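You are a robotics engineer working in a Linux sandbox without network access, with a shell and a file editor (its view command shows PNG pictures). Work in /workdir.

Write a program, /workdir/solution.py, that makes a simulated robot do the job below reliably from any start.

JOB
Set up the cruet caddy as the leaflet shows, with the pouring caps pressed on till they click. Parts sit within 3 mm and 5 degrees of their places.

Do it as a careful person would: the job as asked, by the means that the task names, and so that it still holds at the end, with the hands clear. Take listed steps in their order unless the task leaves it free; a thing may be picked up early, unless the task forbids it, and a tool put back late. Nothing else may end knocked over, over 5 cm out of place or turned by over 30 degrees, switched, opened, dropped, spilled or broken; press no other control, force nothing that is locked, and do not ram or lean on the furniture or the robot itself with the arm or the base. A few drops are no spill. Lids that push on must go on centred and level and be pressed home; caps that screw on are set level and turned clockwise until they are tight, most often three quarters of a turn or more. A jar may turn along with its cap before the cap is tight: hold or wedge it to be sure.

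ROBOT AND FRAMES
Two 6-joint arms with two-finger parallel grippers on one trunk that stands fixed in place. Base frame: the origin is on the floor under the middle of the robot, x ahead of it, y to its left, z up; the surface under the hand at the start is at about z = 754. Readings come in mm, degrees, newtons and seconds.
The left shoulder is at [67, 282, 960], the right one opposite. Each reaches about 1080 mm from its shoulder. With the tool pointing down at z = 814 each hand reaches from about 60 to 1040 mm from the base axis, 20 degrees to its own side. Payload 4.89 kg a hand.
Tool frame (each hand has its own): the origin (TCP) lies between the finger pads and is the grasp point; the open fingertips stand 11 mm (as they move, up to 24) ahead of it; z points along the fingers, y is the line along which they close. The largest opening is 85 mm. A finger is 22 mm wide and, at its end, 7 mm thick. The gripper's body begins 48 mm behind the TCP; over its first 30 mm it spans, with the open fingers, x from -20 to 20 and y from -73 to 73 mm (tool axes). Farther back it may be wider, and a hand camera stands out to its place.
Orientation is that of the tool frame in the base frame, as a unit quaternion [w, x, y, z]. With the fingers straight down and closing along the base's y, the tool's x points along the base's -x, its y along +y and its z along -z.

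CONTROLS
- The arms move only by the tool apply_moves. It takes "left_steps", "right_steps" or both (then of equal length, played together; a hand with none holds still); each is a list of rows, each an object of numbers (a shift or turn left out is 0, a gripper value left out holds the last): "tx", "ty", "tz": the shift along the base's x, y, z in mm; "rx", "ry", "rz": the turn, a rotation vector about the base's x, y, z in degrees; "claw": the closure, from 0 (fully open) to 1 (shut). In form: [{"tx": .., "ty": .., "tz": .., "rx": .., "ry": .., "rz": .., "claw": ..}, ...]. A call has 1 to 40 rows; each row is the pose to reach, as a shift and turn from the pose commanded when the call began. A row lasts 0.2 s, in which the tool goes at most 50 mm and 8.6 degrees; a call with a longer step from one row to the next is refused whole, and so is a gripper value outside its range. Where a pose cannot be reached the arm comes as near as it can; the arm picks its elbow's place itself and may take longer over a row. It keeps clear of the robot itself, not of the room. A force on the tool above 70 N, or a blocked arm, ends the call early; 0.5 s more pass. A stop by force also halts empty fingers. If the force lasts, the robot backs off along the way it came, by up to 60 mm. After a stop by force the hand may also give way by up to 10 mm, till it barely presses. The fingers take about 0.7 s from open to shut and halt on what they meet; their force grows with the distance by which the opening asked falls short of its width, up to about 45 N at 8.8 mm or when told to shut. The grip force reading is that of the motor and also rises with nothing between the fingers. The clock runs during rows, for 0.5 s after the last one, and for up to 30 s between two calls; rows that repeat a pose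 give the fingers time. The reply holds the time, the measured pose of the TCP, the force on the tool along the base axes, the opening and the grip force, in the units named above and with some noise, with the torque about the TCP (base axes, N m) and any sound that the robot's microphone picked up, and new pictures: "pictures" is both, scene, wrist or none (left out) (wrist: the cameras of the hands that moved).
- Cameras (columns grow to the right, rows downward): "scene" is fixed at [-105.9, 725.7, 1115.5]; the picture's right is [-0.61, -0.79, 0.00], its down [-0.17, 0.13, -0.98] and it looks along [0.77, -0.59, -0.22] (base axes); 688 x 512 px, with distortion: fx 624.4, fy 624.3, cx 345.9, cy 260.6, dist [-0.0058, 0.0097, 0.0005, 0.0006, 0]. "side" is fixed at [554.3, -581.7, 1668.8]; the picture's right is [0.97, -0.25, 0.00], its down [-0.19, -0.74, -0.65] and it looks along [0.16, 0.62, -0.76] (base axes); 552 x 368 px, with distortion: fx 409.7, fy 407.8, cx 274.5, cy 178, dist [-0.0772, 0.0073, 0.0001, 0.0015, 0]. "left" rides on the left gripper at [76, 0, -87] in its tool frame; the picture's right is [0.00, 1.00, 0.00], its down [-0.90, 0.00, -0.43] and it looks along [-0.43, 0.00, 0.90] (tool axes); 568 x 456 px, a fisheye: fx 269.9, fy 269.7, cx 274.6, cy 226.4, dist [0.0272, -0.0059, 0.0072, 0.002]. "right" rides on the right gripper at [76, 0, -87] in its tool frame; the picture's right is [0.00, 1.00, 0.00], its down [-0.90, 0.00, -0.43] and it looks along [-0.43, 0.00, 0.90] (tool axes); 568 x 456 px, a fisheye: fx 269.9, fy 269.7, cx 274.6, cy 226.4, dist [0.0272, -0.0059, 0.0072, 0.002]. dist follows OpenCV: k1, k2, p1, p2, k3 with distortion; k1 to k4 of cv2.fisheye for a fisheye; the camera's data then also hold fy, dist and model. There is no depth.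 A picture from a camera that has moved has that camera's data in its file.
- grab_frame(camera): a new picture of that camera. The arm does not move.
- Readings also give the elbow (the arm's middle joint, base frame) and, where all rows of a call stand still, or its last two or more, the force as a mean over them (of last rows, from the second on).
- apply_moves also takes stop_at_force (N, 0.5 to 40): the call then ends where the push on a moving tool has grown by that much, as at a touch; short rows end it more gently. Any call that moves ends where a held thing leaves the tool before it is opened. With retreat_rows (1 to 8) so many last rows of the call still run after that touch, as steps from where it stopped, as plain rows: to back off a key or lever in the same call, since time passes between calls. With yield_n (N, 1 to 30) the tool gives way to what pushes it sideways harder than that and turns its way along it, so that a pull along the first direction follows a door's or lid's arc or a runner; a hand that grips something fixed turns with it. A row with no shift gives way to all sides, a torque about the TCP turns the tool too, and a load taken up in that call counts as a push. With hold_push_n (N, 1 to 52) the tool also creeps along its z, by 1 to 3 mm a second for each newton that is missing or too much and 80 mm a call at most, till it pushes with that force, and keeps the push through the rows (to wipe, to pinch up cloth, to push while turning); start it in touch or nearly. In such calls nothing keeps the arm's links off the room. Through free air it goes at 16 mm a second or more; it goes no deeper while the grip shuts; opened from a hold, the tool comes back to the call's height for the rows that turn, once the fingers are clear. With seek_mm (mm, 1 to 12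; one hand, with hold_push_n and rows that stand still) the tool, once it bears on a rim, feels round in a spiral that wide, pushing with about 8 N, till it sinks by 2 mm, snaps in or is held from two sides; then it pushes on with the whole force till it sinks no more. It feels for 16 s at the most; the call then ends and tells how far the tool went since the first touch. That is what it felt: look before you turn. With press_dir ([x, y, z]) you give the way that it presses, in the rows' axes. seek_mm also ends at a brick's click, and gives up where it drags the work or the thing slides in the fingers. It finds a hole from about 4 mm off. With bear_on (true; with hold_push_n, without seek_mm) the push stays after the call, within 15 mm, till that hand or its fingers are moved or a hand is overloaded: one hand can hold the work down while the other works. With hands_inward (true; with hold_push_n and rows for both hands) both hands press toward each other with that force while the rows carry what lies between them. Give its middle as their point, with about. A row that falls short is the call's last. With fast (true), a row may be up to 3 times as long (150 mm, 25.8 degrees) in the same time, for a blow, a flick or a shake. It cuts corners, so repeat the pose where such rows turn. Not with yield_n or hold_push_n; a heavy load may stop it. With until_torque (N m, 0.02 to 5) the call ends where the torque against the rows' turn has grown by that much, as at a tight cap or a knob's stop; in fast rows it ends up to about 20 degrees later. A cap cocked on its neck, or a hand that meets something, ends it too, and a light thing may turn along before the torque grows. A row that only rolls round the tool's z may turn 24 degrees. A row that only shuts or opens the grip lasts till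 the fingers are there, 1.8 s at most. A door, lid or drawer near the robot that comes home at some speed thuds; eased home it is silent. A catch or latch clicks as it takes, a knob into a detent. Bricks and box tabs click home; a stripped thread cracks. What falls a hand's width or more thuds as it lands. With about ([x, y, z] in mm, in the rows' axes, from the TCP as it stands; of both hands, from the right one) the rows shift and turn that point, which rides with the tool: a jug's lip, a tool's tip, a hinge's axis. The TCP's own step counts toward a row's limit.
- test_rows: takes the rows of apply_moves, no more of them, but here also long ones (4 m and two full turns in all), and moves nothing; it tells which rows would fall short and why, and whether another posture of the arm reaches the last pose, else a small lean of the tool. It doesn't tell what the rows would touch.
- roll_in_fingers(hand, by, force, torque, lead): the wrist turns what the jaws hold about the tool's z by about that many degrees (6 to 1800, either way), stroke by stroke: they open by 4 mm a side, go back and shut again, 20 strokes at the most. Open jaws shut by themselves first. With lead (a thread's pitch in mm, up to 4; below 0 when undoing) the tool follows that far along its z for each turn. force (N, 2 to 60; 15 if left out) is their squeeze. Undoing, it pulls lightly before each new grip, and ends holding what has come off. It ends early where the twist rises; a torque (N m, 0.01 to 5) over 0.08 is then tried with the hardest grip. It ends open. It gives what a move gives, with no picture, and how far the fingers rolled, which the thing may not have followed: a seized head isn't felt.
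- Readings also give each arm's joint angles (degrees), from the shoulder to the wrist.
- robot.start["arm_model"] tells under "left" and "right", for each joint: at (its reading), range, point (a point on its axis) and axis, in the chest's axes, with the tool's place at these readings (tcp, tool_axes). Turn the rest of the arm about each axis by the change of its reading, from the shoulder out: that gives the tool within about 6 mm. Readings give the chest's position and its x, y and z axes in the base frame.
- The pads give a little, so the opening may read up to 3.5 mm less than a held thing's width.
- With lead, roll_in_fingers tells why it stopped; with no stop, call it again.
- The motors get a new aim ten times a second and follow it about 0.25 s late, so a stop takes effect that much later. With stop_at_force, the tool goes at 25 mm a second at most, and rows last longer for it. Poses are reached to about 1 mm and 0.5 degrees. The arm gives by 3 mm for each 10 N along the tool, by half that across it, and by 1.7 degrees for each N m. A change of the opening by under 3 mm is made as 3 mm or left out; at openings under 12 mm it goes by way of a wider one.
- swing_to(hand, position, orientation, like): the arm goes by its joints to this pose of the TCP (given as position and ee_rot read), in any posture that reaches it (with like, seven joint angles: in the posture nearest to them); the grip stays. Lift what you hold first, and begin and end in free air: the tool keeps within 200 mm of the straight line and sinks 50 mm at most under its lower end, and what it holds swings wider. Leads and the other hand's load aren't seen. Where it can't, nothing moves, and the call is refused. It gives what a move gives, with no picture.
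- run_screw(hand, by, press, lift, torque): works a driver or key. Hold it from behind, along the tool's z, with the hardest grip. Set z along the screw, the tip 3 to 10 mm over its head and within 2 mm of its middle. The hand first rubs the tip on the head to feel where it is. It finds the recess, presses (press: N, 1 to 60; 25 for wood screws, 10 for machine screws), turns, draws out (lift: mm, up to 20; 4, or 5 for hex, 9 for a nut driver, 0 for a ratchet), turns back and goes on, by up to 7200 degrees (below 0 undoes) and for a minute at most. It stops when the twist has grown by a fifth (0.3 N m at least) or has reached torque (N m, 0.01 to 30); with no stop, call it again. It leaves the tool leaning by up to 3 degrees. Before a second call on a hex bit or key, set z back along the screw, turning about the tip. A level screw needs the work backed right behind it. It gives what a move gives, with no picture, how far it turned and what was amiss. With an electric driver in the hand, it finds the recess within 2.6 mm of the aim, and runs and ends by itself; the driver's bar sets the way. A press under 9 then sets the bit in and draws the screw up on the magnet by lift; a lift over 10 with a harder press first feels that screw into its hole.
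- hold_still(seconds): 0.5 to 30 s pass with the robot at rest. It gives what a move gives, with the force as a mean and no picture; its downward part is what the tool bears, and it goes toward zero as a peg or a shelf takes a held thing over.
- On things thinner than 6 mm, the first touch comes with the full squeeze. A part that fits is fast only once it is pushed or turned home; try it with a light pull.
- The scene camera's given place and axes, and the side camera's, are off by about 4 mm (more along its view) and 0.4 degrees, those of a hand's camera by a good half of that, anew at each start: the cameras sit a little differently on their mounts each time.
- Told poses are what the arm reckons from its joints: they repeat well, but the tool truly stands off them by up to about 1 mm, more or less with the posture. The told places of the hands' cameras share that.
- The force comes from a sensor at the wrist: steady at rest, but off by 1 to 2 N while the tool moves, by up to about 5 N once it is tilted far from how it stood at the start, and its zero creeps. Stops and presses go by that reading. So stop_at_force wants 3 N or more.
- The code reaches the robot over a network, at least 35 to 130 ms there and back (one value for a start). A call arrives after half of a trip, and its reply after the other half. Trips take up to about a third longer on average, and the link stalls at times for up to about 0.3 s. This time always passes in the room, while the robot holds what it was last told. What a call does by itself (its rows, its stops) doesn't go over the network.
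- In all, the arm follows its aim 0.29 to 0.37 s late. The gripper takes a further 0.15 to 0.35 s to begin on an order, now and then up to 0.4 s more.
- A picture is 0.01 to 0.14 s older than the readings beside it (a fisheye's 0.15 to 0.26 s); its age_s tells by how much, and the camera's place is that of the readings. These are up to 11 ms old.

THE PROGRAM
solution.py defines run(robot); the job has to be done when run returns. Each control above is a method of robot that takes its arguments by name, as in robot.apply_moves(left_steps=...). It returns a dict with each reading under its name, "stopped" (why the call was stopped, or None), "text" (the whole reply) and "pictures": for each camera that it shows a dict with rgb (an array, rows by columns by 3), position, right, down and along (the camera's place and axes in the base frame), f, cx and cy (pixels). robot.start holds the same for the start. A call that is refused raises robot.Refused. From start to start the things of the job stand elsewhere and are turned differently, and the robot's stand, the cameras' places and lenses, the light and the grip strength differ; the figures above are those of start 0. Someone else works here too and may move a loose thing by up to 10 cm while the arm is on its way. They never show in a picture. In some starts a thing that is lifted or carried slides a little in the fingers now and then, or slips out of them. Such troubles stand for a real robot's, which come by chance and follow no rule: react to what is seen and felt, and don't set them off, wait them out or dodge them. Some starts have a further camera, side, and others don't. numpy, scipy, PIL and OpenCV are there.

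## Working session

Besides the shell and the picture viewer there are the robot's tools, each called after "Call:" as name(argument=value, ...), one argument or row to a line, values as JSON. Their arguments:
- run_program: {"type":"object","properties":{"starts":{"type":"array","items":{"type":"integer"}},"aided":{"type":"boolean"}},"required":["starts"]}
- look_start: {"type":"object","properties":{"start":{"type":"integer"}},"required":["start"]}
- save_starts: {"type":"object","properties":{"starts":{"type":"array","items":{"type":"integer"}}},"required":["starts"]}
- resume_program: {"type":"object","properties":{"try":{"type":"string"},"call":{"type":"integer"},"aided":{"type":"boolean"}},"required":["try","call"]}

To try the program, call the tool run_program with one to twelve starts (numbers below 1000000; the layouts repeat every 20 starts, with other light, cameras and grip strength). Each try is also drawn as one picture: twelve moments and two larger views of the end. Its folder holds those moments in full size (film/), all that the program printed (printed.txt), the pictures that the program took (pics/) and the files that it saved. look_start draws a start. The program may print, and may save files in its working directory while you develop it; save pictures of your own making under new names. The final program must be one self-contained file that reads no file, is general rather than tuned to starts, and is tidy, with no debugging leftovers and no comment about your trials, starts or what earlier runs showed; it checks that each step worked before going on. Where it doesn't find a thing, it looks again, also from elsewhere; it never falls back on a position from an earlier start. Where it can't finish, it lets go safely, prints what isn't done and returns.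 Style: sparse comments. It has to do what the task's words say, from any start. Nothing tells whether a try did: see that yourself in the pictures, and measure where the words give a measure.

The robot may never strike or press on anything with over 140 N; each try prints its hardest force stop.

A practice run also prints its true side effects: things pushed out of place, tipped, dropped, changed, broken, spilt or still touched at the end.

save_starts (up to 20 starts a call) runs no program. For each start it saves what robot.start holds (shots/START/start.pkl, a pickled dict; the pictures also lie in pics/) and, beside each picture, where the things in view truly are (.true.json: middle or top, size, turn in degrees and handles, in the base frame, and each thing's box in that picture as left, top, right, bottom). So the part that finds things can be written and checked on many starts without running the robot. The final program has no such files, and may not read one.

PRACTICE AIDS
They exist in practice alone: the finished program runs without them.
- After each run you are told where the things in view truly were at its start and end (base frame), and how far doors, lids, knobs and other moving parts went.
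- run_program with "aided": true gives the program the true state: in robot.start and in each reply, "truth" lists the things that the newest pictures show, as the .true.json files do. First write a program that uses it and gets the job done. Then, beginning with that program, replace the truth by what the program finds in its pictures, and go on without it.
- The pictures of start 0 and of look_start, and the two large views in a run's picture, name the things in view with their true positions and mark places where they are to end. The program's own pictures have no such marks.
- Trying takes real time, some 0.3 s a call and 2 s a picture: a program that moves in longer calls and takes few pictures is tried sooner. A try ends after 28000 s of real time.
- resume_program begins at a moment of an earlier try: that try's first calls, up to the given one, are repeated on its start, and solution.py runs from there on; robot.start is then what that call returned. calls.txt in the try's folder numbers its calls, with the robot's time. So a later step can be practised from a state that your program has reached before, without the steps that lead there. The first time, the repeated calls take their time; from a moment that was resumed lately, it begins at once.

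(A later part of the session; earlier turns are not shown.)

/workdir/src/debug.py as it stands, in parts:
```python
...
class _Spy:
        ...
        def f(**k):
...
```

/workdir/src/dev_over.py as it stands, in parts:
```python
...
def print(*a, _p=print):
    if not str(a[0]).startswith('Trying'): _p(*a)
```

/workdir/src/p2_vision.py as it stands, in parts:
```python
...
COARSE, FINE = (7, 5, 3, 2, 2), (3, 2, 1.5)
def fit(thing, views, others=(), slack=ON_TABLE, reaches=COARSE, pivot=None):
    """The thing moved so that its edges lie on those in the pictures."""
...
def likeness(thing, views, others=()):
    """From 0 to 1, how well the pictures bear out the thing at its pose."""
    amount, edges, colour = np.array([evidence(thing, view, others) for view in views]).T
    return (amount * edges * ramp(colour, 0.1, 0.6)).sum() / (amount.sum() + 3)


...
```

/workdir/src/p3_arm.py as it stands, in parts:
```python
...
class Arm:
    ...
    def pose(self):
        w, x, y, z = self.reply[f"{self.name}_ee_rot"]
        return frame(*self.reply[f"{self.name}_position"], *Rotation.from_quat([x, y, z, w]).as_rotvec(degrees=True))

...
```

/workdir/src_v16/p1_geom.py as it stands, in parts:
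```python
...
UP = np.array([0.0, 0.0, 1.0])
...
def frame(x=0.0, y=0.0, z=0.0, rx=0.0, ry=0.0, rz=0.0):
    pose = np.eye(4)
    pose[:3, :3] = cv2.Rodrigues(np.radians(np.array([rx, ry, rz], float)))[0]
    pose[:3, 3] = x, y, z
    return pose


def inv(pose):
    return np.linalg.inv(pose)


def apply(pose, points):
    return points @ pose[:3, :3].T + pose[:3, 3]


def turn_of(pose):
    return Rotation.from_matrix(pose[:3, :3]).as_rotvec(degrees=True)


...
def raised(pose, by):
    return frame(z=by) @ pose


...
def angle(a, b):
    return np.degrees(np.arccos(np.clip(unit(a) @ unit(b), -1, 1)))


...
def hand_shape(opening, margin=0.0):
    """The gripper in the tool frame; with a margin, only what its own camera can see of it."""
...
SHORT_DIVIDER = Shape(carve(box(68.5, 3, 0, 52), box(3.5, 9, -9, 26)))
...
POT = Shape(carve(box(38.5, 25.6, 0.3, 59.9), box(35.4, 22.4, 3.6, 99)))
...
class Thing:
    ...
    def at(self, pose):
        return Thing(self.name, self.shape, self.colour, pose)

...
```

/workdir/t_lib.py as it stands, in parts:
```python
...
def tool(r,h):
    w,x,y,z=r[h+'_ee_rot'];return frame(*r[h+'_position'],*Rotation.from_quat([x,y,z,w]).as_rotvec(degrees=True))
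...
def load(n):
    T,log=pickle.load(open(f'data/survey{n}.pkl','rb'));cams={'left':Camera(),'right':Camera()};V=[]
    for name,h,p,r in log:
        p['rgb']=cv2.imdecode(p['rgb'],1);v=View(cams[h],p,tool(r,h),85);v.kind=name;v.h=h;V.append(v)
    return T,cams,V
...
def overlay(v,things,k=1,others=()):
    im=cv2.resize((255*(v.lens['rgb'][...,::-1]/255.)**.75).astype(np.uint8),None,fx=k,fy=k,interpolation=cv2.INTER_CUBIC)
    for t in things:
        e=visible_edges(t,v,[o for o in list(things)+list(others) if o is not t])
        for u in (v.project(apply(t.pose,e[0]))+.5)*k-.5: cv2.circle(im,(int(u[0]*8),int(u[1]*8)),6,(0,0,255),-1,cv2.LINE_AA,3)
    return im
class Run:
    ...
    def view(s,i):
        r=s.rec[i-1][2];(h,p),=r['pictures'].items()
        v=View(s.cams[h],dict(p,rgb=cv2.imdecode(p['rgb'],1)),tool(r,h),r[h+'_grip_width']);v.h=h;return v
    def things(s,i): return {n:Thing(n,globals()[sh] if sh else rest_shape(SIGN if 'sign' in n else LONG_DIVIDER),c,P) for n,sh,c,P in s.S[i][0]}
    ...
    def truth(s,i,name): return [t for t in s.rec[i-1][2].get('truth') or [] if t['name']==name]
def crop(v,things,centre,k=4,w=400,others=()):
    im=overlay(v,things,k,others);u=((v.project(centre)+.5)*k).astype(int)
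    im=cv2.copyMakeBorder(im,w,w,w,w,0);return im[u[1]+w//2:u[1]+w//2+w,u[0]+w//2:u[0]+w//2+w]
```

Call:
run_program(
  starts=[139,140,141,143,146,149,150],
  aided=true,
)

```text
start 139: the program ran to its end; ended at 1609 s after 561 calls; force stops 0; side effects: none; picture: runs/019_start139/film.png
truly, at the start (base frame, mm): cruet caddy middle [570.0, 41.0, 765.0], turned 171.0 degrees; long divider middle [616.0, 287.0, 776.0], turned -67.0 degrees; short divider middle [539.0, 254.0, 776.0], turned -67.0 degrees; number sign middle [749.0, 303.0, 820.0], turned -92.0 degrees; soy cruet middle [775.0, 149.0, 792.0], turned -98.0 degrees; vinegar cruet middle [646.0, -219.0, 792.0], turned 75.0 degrees; chilli pot middle [480.0, -296.0, 772.0], turned -107.0 degrees; chilli pot lid middle [707.0, -115.0, 757.0], turned 158.0 degrees; wipes carton middle [828.0, -237.0, 780.0], turned -165.0 degrees; pouring cap middle [714.0, 38.0, 755.0], turned 105.0 degrees; pouring cap middle [564.0, -181.0, 755.0], turned 19.0 degrees; divider rest middle [577.0, 270.0, 753.0], turned -67.0 degrees; sign rest middle [749.0, 303.0, 753.0], turned -92.0 degrees
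truly, at the end (base frame, mm): cruet caddy middle [569.0, 37.0, 765.0], turned 173.0 degrees; long divider middle [570.0, 47.0, 776.0], turned 173.0 degrees; short divider middle [585.0, 45.0, 776.0], turned -97.0 degrees; number sign middle [560.0, -32.0, 820.0], turned 173.0 degrees; soy cruet middle [614.0, 8.0, 800.0], turned 31.0 degrees; vinegar cruet middle [622.0, 74.0, 800.0], turned 57.0 degrees; chilli pot middle [480.0, -296.0, 772.0], turned -107.0 degrees; chilli pot lid middle [707.0, -115.0, 757.0], turned 158.0 degrees; wipes carton middle [829.0, -241.0, 780.0], turned -170.0 degrees; pouring cap middle [868.0, -187.0, 755.0], turned 119.0 degrees; pouring cap middle [519.0, 33.0, 763.0], turned -93.0 degrees; divider rest middle [578.0, 271.0, 753.0], turned -67.0 degrees
Not done: blue cap, red cap, chilli pot, wipes carton, pot lid

start 140: the program ran to its end; ended at 2077 s after 735 calls; force stops 0; side effects: cd pot lid was dropped, not set down; cd soy was dropped, not set down; cd vinegar was dropped, not set down; picture: runs/019_start140/film.png
truly, at the start (base frame, mm): cruet caddy middle [622.0, 186.0, 777.0], turned 62.0 degrees; long divider middle [647.0, 460.0, 788.0], turned -84.0 degrees; short divider middle [563.0, 451.0, 788.0], turned -84.0 degrees; number sign middle [767.0, 474.0, 832.0], turned -71.0 degrees; soy cruet middle [846.0, 209.0, 804.0], turned -68.0 degrees; vinegar cruet middle [747.0, 11.0, 804.0], turned -30.0 degrees; chilli pot middle [971.0, -257.0, 784.0], turned 49.0 degrees; chilli pot lid middle [867.0, 57.0, 768.0], turned 9.0 degrees; wipes carton middle [708.0, -252.0, 791.0], turned -101.0 degrees; pouring cap middle [565.0, -111.0, 767.0], turned -179.0 degrees;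 pouring cap middle [736.0, -88.0, 767.0], turned -58.0 degrees; divider rest middle [605.0, 455.0, 765.0], turned -84.0 degrees
truly, at the end (base frame, mm): cruet caddy middle [622.0, 187.0, 777.0], turned 62.0 degrees; long divider middle [630.0, 182.0, 788.0], turned 62.0 degrees; short divider middle [624.0, 169.0, 788.0], turned 152.0 degrees; number sign middle [560.0, 219.0, 832.0], turned 62.0 degrees; soy cruet middle [577.0, 155.0, 812.0], turned -10.0 degrees; vinegar cruet middle [639.0, 124.0, 812.0], turned 113.0 degrees; chilli pot middle [677.0, 196.0, 792.0], turned 62.0 degrees; chilli pot lid middle [676.0, 196.0, 829.0], turned 62.0 degrees; wipes carton middle [617.0, 228.0, 799.0], turned 62.0 degrees; pouring cap middle [577.0, 155.0, 865.0], turned -76.0 degrees; pouring cap middle [639.0, 124.0, 865.0], turned 98.0 degrees; divider rest middle [605.0, 455.0, 765.0], turned -84.0 degrees
The caddy is set up.

start 141: the program ran to its end; ended at 916 s after 287 calls; force stops 0; side effects: none; picture: runs/019_start141/film.png
truly, at the start (base frame, mm): cruet caddy middle [618.0, 56.0, 767.0], turned -115.0 degrees; long divider middle [737.0, 297.0, 778.0], turned -115.0 degrees; short divider middle [661.0, 332.0, 778.0], turned -115.0 degrees; number sign middle [894.0, 279.0, 822.0], turned -106.0 degrees; soy cruet middle [756.0, -121.0, 794.0], turned -124.0 degrees; vinegar cruet middle [590.0, -149.0, 794.0], turned -18.0 degrees; chilli pot middle [831.0, -2.0, 774.0], turned -41.0 degrees; chilli pot lid middle [748.0, -392.0, 759.0], turned -163.0 degrees; wipes carton middle [909.0, -315.0, 782.0], turned 32.0 degrees; pouring cap middle [600.0, -248.0, 757.0], turned -121.0 degrees; pouring cap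 middle [737.0, -236.0, 757.0], turned -59.0 degrees; divider rest middle [699.0, 314.0, 755.0], turned -115.0 degrees; sign rest middle [894.0, 279.0, 755.0], turned -106.0 degrees; leaflet middle [1084.0, 156.0, 877.0], turned -97.0 degrees
truly, at the end (base frame, mm): cruet caddy middle [617.0, 56.0, 767.0], turned -116.0 degrees; long divider middle [608.0, 60.0, 779.0], turned -116.0 degrees; short divider middle [614.0, 73.0, 779.0], turned 154.0 degrees; number sign middle [680.0, 26.0, 823.0], turned -116.0 degrees; soy cruet middle [660.0, 89.0, 802.0], turned -164.0 degrees; vinegar cruet middle [599.0, 117.0, 803.0], turned 1.0 degrees; chilli pot middle [831.0, -2.0, 774.0], turned -41.0 degrees; chilli pot lid middle [748.0, -392.0, 759.0], turned -163.0 degrees; wipes carton middle [909.0, -315.0, 782.0], turned 32.0 degrees; pouring cap middle [600.0, -248.0, 757.0], turned -121.0 degrees; pouring cap middle [640.0, 16.0, 765.0], turned -35.0 degrees
Not done: blue cap, red cap, chilli pot, wipes carton, pot lid

start 143: the program ran to its end; ended at 836 s after 260 calls; force stops 0; side effects: none; picture: runs/019_start143/film.png
truly, at the start (base frame, mm): cruet caddy middle [529.0, 5.0, 766.0], turned -71.0 degrees; long divider middle [539.0, 306.0, 777.0], turned -71.0 degrees; short divider middle [460.0, 279.0, 777.0], turned -71.0 degrees; number sign middle [720.0, 402.0, 821.0], turned -89.0 degrees; soy cruet middle [648.0, -153.0, 793.0], turned -81.0 degrees; vinegar cruet middle [720.0, -187.0, 793.0], turned -174.0 degrees; chilli pot middle [718.0, -399.0, 773.0], turned -49.0 degrees; chilli pot lid middle [840.0, -220.0, 758.0], turned -109.0 degrees; wipes carton middle [809.0, -106.0, 781.0], turned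 171.0 degrees; pouring cap middle [636.0, -307.0, 756.0], turned -78.0 degrees; pouring cap middle [783.0, 39.0, 756.0], turned -87.0 degrees; divider rest middle [499.0, 292.0, 754.0], turned -71.0 degrees; sign rest middle [720.0, 402.0, 754.0], turned -89.0 degrees
truly, at the end (base frame, mm): cruet caddy middle [529.0, 5.0, 766.0], turned -71.0 degrees; long divider middle [520.0, 2.0, 777.0], turned -71.0 degrees; short divider middle [515.0, 15.0, 777.0], turned -161.0 degrees; number sign middle [595.0, 29.0, 821.0], turned 109.0 degrees; soy cruet middle [536.0, 58.0, 801.0], turned -77.0 degrees; vinegar cruet middle [472.0, 36.0, 801.0], turned -155.0 degrees; chilli pot middle [718.0, -399.0, 773.0], turned -49.0 degrees; chilli pot lid middle [840.0, -220.0, 758.0], turned -109.0 degrees; wipes carton middle [809.0, -106.0, 781.0], turned 171.0 degrees; pouring cap middle [636.0, -307.0, 756.0], turned -78.0 degrees; pouring cap middle [571.0, -2.0, 764.0], turned -153.0 degrees; divider rest middle [499.0, 292.0, 754.0], turned -71.0 degrees
Not done: blue cap, red cap, chilli pot, wipes carton, pot lid

start 146: the program ran to its end; ended at 640 s after 190 calls; force stops 0; side effects: none; picture: runs/019_start146/film.png
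truly, at the start (base frame, mm): cruet caddy middle [585.0, 10.0, 768.0], turned -3.0 degrees; long divider middle [639.0, 339.0, 779.0], turned -58.0 degrees; short divider middle [567.0, 295.0, 779.0], turned -58.0 degrees; number sign middle [799.0, 357.0, 823.0], turned -57.0 degrees; soy cruet middle [744.0, -64.0, 795.0], turned -101.0 degrees; vinegar cruet middle [987.0, -213.0, 795.0], turned 158.0 degrees; chilli pot middle [777.0, -316.0, 775.0], turned -64.0 degrees; chilli pot lid middle [635.0, -281.0, 760.0], turned -166.0 degrees; wipes carton middle [623.0, -398.0, 783.0], turned -127.0 degrees; pouring cap middle [842.0, -5.0, 758.0], turned -74.0 degrees; pouring cap middle [777.0, 31.0, 758.0], turned 166.0 degrees; divider rest middle [603.0, 317.0, 756.0], turned -58.0 degrees; sign rest middle [799.0, 357.0, 756.0], turned -57.0 degrees; leaflet middle [987.0, 157.0, 878.0], turned -86.0 degrees
truly, at the end (base frame, mm): cruet caddy middle [585.0, 10.0, 768.0], turned -3.0 degrees; long divider middle [584.0, 1.0, 779.0], turned -3.0 degrees; short divider middle [570.0, 2.0, 779.0], turned -93.0 degrees; number sign middle [774.0, 172.0, 749.0], turned 18.0 degrees; soy cruet middle [744.0, -64.0, 795.0], turned -101.0 degrees; vinegar cruet middle [987.0, -213.0, 795.0], turned 158.0 degrees; chilli pot middle [777.0, -316.0, 775.0], turned -64.0 degrees; chilli pot lid middle [635.0, -281.0, 760.0], turned -166.0 degrees; wipes carton middle [623.0, -398.0, 783.0], turned -127.0 degrees; pouring cap middle [842.0, -5.0, 758.0], turned -74.0 degrees; pouring cap middle [480.0, -200.0, 758.0], turned -178.0 degrees; divider rest middle [603.0, 320.0, 756.0], turned -58.0 degrees
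Not done: number sign, vinegar cruet, soy cruet, blue cap, red cap, chilli pot, wipes carton, pot lid

start 149: the program ran to its end; ended at 900 s after 355 calls; force stops 0; side effects: none; picture: runs/019_start149/film.png
truly, at the start (base frame, mm): cruet caddy middle [729.0, 64.0, 766.0], turned -33.0 degrees; long divider middle [669.0, 313.0, 777.0], turned -87.0 degrees; short divider middle [586.0, 308.0, 777.0], turned -87.0 degrees; number sign middle [806.0, 326.0, 821.0], turned -73.0 degrees; soy cruet middle [607.0, -287.0, 793.0], turned 89.0 degrees; vinegar cruet middle [619.0, -465.0, 793.0], turned -40.0 degrees; chilli pot middle [544.0, -140.0, 773.0], turned -95.0 degrees; chilli pot lid middle [816.0, -152.0, 757.0], turned 128.0 degrees; wipes carton middle [818.0, -329.0, 780.0], turned 58.0 degrees; pouring cap middle [682.0, -163.0, 756.0], turned 151.0 degrees; pouring cap middle [489.0, 51.0, 756.0], turned 43.0 degrees; divider rest middle [627.0, 311.0, 754.0], turned -87.0 degrees; sign rest middle [806.0, 326.0, 754.0], turned -73.0 degrees
truly, at the end (base frame, mm): cruet caddy middle [729.0, 64.0, 766.0], turned -33.0 degrees; long divider middle [724.0, 57.0, 777.0], turned -33.0 degrees; short divider middle [712.0, 64.0, 777.0], turned 57.0 degrees; number sign middle [768.0, 122.0, 821.0], turned -33.0 degrees; soy cruet middle [703.0, 111.0, 801.0], turned 146.0 degrees; vinegar cruet middle [666.0, 53.0, 801.0], turned 3.0 degrees; chilli pot middle [660.0, -65.0, 769.0], turned -33.0 degrees; chilli pot lid middle [816.0, -152.0, 757.0], turned 128.0 degrees; wipes carton middle [818.0, -329.0, 780.0], turned 58.0 degrees; pouring cap middle [703.0, 111.0, 854.0], turned 163.0 degrees; pouring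 cap middle [666.0, 53.0, 854.0], turned 55.0 degrees; divider rest middle [627.0, 311.0, 754.0], turned -87.0 degrees
Not done: chilli pot, wipes carton, pot lid

start 150: the program ran to its end; ended at 760 s after 236 calls; force stops 0; side effects: none; picture: runs/019_start150/film.png
truly, at the start (base frame, mm): cruet caddy middle [806.0, 84.0, 773.0], turned -9.0 degrees; long divider middle [681.0, 356.0, 784.0], turned -89.0 degrees; short divider middle [597.0, 356.0, 784.0], turned -89.0 degrees; number sign middle [897.0, 453.0, 828.0], turned -87.0 degrees; soy cruet middle [791.0, -321.0, 800.0], turned -115.0 degrees; vinegar cruet middle [682.0, -141.0, 800.0], turned 73.0 degrees; chilli pot middle [746.0, -58.0, 780.0], turned -20.0 degrees; chilli pot lid middle [585.0, -46.0, 764.0], turned 138.0 degrees; wipes carton middle [840.0, -90.0, 787.0], turned -118.0 degrees; pouring cap middle [477.0, -141.0, 763.0], turned -132.0 degrees; pouring cap middle [660.0, 150.0, 763.0], turned -95.0 degrees; divider rest middle [639.0, 356.0, 761.0], turned -89.0 degrees; sign rest middle [897.0, 453.0, 761.0], turned -87.0 degrees
truly, at the end (base frame, mm): cruet caddy middle [806.0, 84.0, 773.0], turned -9.0 degrees; long divider middle [805.0, 75.0, 784.0], turned -9.0 degrees; short divider middle [791.0, 77.0, 784.0], turned 81.0 degrees; number sign middle [818.0, 153.0, 828.0], turned 171.0 degrees; soy cruet middle [791.0, -321.0, 800.0], turned -115.0 degrees; vinegar cruet middle [687.0, 65.0, 773.0], turned 167.0 degrees; chilli pot middle [641.0, -241.0, 780.0], turned -19.0 degrees; chilli pot lid middle [585.0, -46.0, 764.0], turned 138.0 degrees; wipes carton middle [840.0, -90.0, 787.0], turned -118.0 degrees; pouring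 cap middle [477.0, -141.0, 763.0], turned -132.0 degrees; pouring cap middle [440.0, 40.0, 763.0], turned -95.0 degrees; divider rest middle [639.0, 356.0, 761.0], turned -90.0 degrees
Not done: vinegar cruet, soy cruet, blue cap, red cap, chilli pot, wipes carton, pot lid
```

```bash
cd /workdir && cat > seq.sh <<'EOF'
python3 fin.py "$@" | sed -E 's/TROUBLE (the )?//g; s/fell short: stopped in row//g; s/is not where it was/lost/g; s/no hand can take the [a-z ]*/nohand/g; s/\|?[0-9]{2,}\.[0-9][^|[]*/|X/g'
EOF
sh seq.sh runs/019_*; python3 - <<'EOF'
from t_lib import *
ims=[]
for d,c in [(139,(519,33,763)),(141,(640,16,765)),(143,(571,-2,764)),(149,(660,-65,769)),(150,(687,65,773))]:
    R=Run('019_start%d'%d);v=R.view(sorted(R.S)[-2])
    ims.append(crop(v,[],np.array(c),1.5,290))
cv2.imwrite('v/a.png',np.hstack(ims))
EOF
```

```text
019_start139 1.0 tilt2|1.0|0.7|0.3|1.2|X|X|X[561] cpu |X
     lon. sho![72]<0.95 101><0.91 100> shoHs.....................s.....................{[206] short divider does not go in}s. sho.. nums. vin![295]<0.93 90><0.88 92> vinHR. vin{[350] right arm  5 (right hand):}<0.92 0><0.91 0> vin. soy![401]<0.80 91><0.83 90> soyHR. soy. blu![481]<0.93 6><0.92 2> blu{[507] blue cap lost}<0.90 5><0.89 6> blu{[522] nohand}<0.95 5><0.92 6> blu{[535] nohand}<0.93 4><0.91 6> blu{[559] blue cap lost}
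019_start140 0.7|1.2|0.9|1.1|1.4|0.9|0.8|0.7 [735] cpu |X
     lon. sho. num. vin![125]<0.90 90><0.87 91> vinR. vin. vin. soy![213]<0.82 1><0.68 1> soy. blu![263]<0.12 100><0.87 143><0.85 144> blu shi. bluHR. blu. red![379]<0.94 2><0.89 1> red. chiR. chi![452]<0.48 84><0.59 80><0.81 0> chi. wip![511]<0.35 35><0.18 29><0.95 101><0.44 101><0.95 102><0.93 102> wipHR. wip. pot![644]<0.94 1><0.90 1> pot. vin. soy.
019_start141 0.6|0.6|0.7|1.2|0.6|X|X|X[287] cpu |X
     lon. sho. num. vin. soys. soy. blu![198]<0.94 3><0.90 4> blu<0.93 2><0.91 4> blu<0.93 4><0.88 4> blu<0.91 3><0.92 5> blu
019_start143 0.1|0.5|1.2|0.3|0.6|X|X|X[260] cpu |X
     lon. sho.. num. vin. soy. blu![178]<0.90 1><0.90 5> blu<0.94 4><0.89 3> blu<0.90 2><0.89 5> blu<0.89 4><0.88 4> blu
019_start146 0.7|0.9|X|X|X|X|X|X[190] cpu |X
     lons.. sho. num![100]<0.95 63><0.97 63> num<0.90 76><0.93 76> num<0.93 93><0.88 93> num<0.90 90><0.90 90> num shi.
019_start149 1.0|0.4|1.1|1.2|1.0|X|X|X[355] cpu |X
     lon. sho. num... vin. soy. blu. red. chi![238]<0.82 91><0.84 90> chiH{[271] chilli pot lost}. chiH{[297] chilli pot lost}. chiH{[320] chilli pot lost}. chiH{[346] chilli pot lost}.
019_start150 0.6|0.4|1.1|X|X|X|X|X[236] cpu |X
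     lon{[45] left arm  14 (left hand): t}<0.58 89><0.57 89> lonH. sho. num. vin![160]<0.92 92><0.89 92> vin{[181] left arm  5 (left hand): t}<0.92 92><0.87 92> vin shi. vin shi. vin
```

View /workdir/v/a.png

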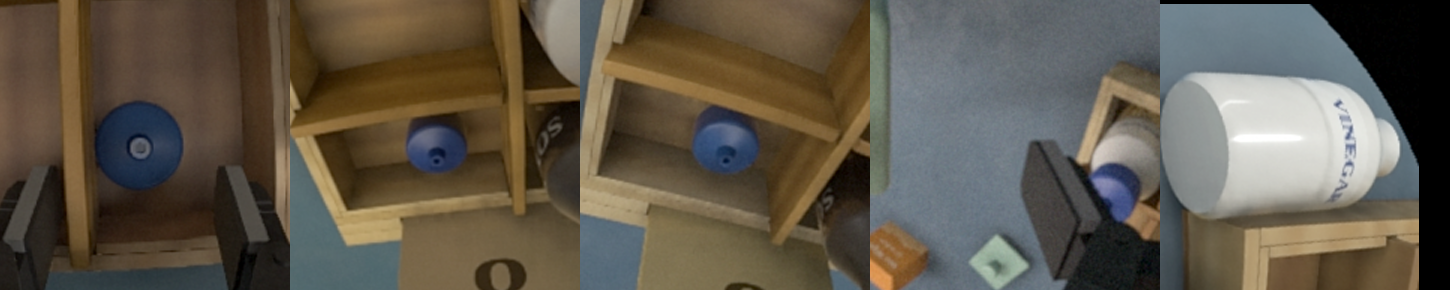

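```bash
cd /workdir && lg(){ awk -F'[][]' -v a=$2 -v b=$3 '$2>=a && $2<=b' runs/$1/log.txt | grep -v standing | cut -c1-140; }; lg 019_start149 250 272; lg 019_start150 172 236 | grep -v track; python3 - <<'EOF'
from t_lib import *
ims=[]
R=Run('019_start149')
for i in [k for k in sorted(R.S) if 255<k<=271][-3:]:
    v=R.view(i);x=[h for h in R.S[i][1].items() if h[1]];T=[Thing('p',POT,'green',tool(R.rec[i-1][2],x[0][0])@x[0][1][3])] if x else []
    ims.append(overlay(v,T)[:380,60:500]);print(i,R.truth(i,'chilli pot'),T and (T[0].centre,angle(T[0].pose[:3,2],UP)))
cv2.imwrite('v/a.png',np.hstack(ims))
EOF
```

```text
[253] anyhow chilli pot 0.84 (658.14 -64.93 23.85) 89.56
[253] == chilli pot 52 ((134.86 right 78 1.10 45.00) (3.60 left 4 45.00 0.00))
[255] track chilli pot <-0.41 -0.15 0.19 | -0.42 -0.21 0.20> 0.89
[257] track chilli pot <0.01 0.03 0.25 | -0.61 -0.02 0.14> 0.94
[261] grip 78.00 38.20
[261] held 0.60
[266] track chilli pot <-1.86 -1.76 3.59 | -0.60 -0.30 -0.04> 0.60
[268] track chilli pot <-0.56 -0.46 -0.59 | -0.32 -0.18 0.12> 0.53
[270]   * {'stopped': 'stopped in row 6 (left hand): the force on the tool changed by as much as w'}
[271] TROUBLE the chilli pot is not where it was
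[172] anyhow vinegar cruet 0.89 (660.48 67.51 23.11) 91.96
[172] == vinegar cruet 52 ((56.67 left 49 52.95 45.00))
[180] grip 48.40 35.40
[180] held 0.73
[181]   * {'stopped': 'stopped in row 5 (left hand): the held thing left the tool; the commanded p'}
[181] TROUBLE the left arm fell short: stopped in row 5 (left hand): the held thing left the tool; the commanded pose is now the measured on
[188] anyhow vinegar cruet 0.92 (688.06 62.32 22.63) 91.50
[194] anyhow vinegar cruet 0.87 (687.53 62.71 23.26) 91.72
[194] == vinegar cruet 52 ()
[194] == shift blue cap 7.39
[202] grip 34.30 37.70
[202] held 0.81
[206] load <-0.00 0.00 0.01 | -0.00 -0.00 0.00> 0.92 0.92
[208]   * {'stopped': 'stopped in row 25 (left hand): the force on the tool changed by as much as '}
[208] lowered -0.36 <0.21 0.40 -0.36 | -0.14 0.03 -0.13>
[210] == vinegar cruet 52 ()
[210] == shift chilli pot 7.17
[220] grip 4.00 38.20
[220] held 0.65
[224] load <0.00 -0.01 0.04 | -0.00 -0.00 -0.00> 0.85 0.85
[226]   * {'stopped': 'stopped in row 24 (right hand): the force on the tool changed by as much as'}
[226] lowered 0.97 <-0.36 -0.01 0.97 | -0.13 -0.01 -0.19>
[228] == vinegar cruet 52 ()
[228] drag (-56.38 20.52 0.00)
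[233]   * {'stopped': 'stopped in row 17 (right hand): the force on the tool changed by as much as'}
[236] cpu 340.46
261 [{'name': 'chilli pot', 'centre': [658.0, -65.0, 769.0], 'size': [78.0, 52.0, 60.0], 'yaw': -33.0, 'tilt': 90, 'foot_top_z': [743.0, 795.0]}] []
266 [{'name': 'chilli pot', 'centre': [548.0, -1.0, 964.0], 'size': [78.0, 52.0, 60.0], 'yaw': -30.0, 'tilt': 133, 'foot_top_z': [924.0, 1004.0]}] (array([549.44,   0.14, 962.65]), np.float64(45.03076765072948))
268 [{'name': 'chilli pot', 'centre': [548.0, -1.0, 964.0], 'size': [78.0, 52.0, 60.0], 'yaw': -30.0, 'tilt': 133, 'foot_top_z': [924.0, 1003.0]}] (array([549.44,   0.04, 962.65]), np.float64(45.03076765072948))
```

View /workdir/v/a.png

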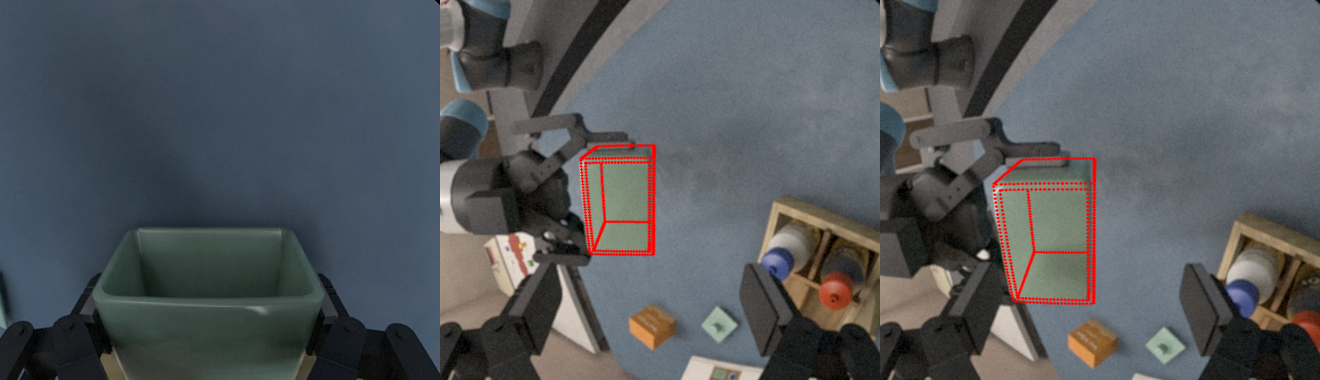

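```bash
cd /workdir && cat > lg.sh <<'EOF'
awk -F'[][]' -v a=$2 -v b=$3 '$2>=a && $2<=b' runs/$1/log.txt | grep -v -E "standing|changed by as much" | cut -c1-140
EOF
sh lg.sh 019_start139 84 118;  sh lg.sh 019_start139 155 165;  sh lg.sh 019_start139 204 222; python3 - <<'EOF'
from t_lib import *
ims=[]
R=Run('019_start139')
for i in [k for k in sorted(R.S) if 90<k<=116]:
    v=R.view(i);x=[h for h in R.S[i][1].items() if h[1]];T=[Thing('p',SHORT_DIVIDER,'green',tool(R.rec[i-1][2],h)@y[3]) for h,y in x]
    ims.append(overlay(v,T)[:330,110:450]);t=R.truth(i,'short divider');print(i,v.h,t and [t[0][k] for k in('centre','yaw','tilt')],[(t.centre,angle(t.pose[:3,2],UP).round()) for t in T])
cv2.imwrite('v/a.png',np.hstack(ims[-4:]))
EOF
```

```text
[84] anyhow short divider 0.91 (507.83 224.89 7.15) 100.16
[84] == short divider 38 ((163.90 right 52 10.16 45.00) (15.05 left 6 45.00 0.00))
[87] track short divider <-1.39 -0.21 -0.07 | -0.06 0.08 0.02> 0.88
[89] track short divider <0.28 0.37 0.09 | -0.03 -0.05 0.05> 0.95
[93] grip 51.90 31.10
[93] held 0.93
[98] track short divider <1.85 -1.21 -3.67 | -0.07 0.01 0.18> 0.96
[100] track short divider <2.54 0.06 -3.49 | -0.06 -0.05 0.07> 0.91
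[104] grip 5.90 34.40
[104] held 0.81
[110] track caddy <0.01 0.06 -0.15 | -0.00 -0.00 0.01> 0.89
[110] aside 7
[112] load <-0.48 0.06 8.06 | 0.00 -1.06 -0.00> 0.66 0.66
[112] SLID <-0.75 0.09 8.14 | 0.00 -1.16 -0.00>
[115] track caddy <0.29 -0.20 -0.20 | -0.01 0.00 0.06> 0.92
[117] lowered 37.17 <-0.25 0.38 37.18 | 0.06 0.47 0.02>
[155] lowered 35.66 <1.56 -0.36 35.66 | -0.07 0.14 0.02>
[157] lowered 35.66 <1.22 1.21 35.66 | -0.07 0.14 0.02>
[158] aside 7
[160] load <-0.52 0.07 -0.70 | 0.00 1.60 -0.00> 0.70 0.70
[160] SLID <-0.70 0.11 -0.88 | 0.00 1.73 -0.00>
[163] track caddy <0.14 0.26 -0.31 | -0.01 -0.00 0.02> 0.94
[165] lowered 37.79 <0.29 -0.29 37.79 | -0.00 -0.16 -0.01>
[205] lowered 35.32 <2.44 1.21 35.32 | 0.07 -0.07 -0.00>
[206] TROUBLE the short divider does not go in
[209] aside 6
[211] load <-0.51 -0.05 1.12 | 0.00 1.58 -0.00> 0.73 0.73
[211] SLID <-0.71 -0.07 1.01 | 0.00 1.74 -0.00>
[214] lowered 5.27 <0.14 0.05 5.27 | 0.40 0.15 0.09>
93 right [[508.0, 225.0, 750.0], 115.0, 100] []
98 left [[550.0, 0.0, 963.0], 0.0, 44] [(array([550.25,   0.19, 962.61]), np.float64(45.0))]
100 left [[550.0, 0.0, 963.0], 0.0, 44] [(array([550.25,   0.29, 962.61]), np.float64(45.0))]
104 left [[550.0, -1.0, 963.0], 0.0, 45] [(array([550.29,  -0.11, 962.95]), np.float64(45.0))]
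110 left [[585.0, 44.0, 866.0], 81.0, 0] [(array([585.41,  48.65, 859.16]), np.float64(1.0))]
112 right [[585.0, 44.0, 866.0], 81.0, 0] [(array([585.41,  48.55, 859.16]), np.float64(1.0))]
115 left [[585.0, 44.0, 819.0], 81.0, 1] [(array([585.69,  48.74, 819.02]), np.float64(0.0))]
```

View /workdir/v/a.png

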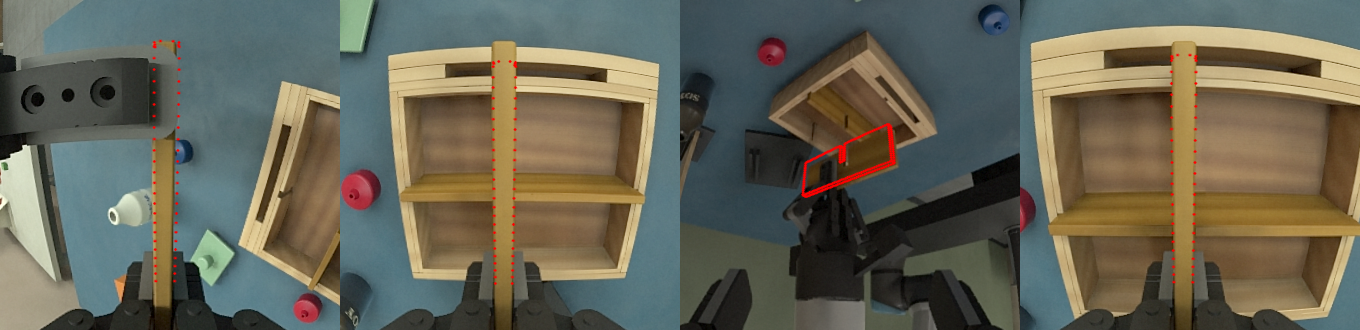

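```bash
cd /workdir && cat > t_side.py <<'EOF'
from t_lib import *
import glob
M=[]
for d in sorted(glob.glob('runs/01[79]_*')):
    R=Run(d)
    for i in sorted(R.S):
        x=[(h,y) for h,y in R.S[i][1].items() if y and y[2]=='wood'];r=R.rec[i-1][2]
        if len(x)!=1 or x[0][0] in r['pictures'] or 'other hand' in [t[0] for t in R.S[i][0]]: continue
        h,y=x[0];v=R.view(i);T=tool(r,h);load=Thing(y[0],globals()[y[1]],'wood',T@y[3]);oth=list(R.things(i).values())+[Thing('oh',hand_shape(6,2.5),pose=T)]
        pivot=frame(*apply(T,14*UP),rz=np.degrees(np.arctan2(-T[0,1],T[1,1])))
        fits={s:fit(load.at(raised(load.pose,-s)),[v],oth,(4,.2,6,.01,3,.01),COARSE,pivot) for s in range(-3,20,3)}
        sc={s:likeness(f,[v],oth)-.05*bool(s) for s,f in fits.items()};f=fits[max(sc,key=sc.get)];m=inv(pivot)@f.pose@inv(load.pose)@pivot
        M.append([*m[:3,3],turn_of(m)[1],max(sc.values())])
        if abs(m[0,3])>1.5: print(d,i,y[0],np.array(M[-1]))
M=np.array(M);print(len(M),np.median(M,0),np.percentile(abs(M),90,0))
EOF
python3 t_side.py
```

```text
runs/019_start139 112 short divider [-4.64  0.05  8.05 -1.04  0.85]
runs/019_start139 160 short divider [-3.68  0.04 -0.46  1.72  0.91]
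runs/019_start139 211 short divider [-4.69  0.02  1.14  1.58  0.86]
runs/019_start146 76 short divider [-1.61  0.06  1.75  0.6   0.94]
runs/019_start149 74 short divider [-2.29  0.06  1.12 -0.53  0.87]
runs/019_start150 111 short divider [-1.9   0.03 -0.9   0.32  0.84]
59 [-0.35  0.05  0.91 -0.04  0.86] [1.39 0.08 3.15 0.81 0.94]
```

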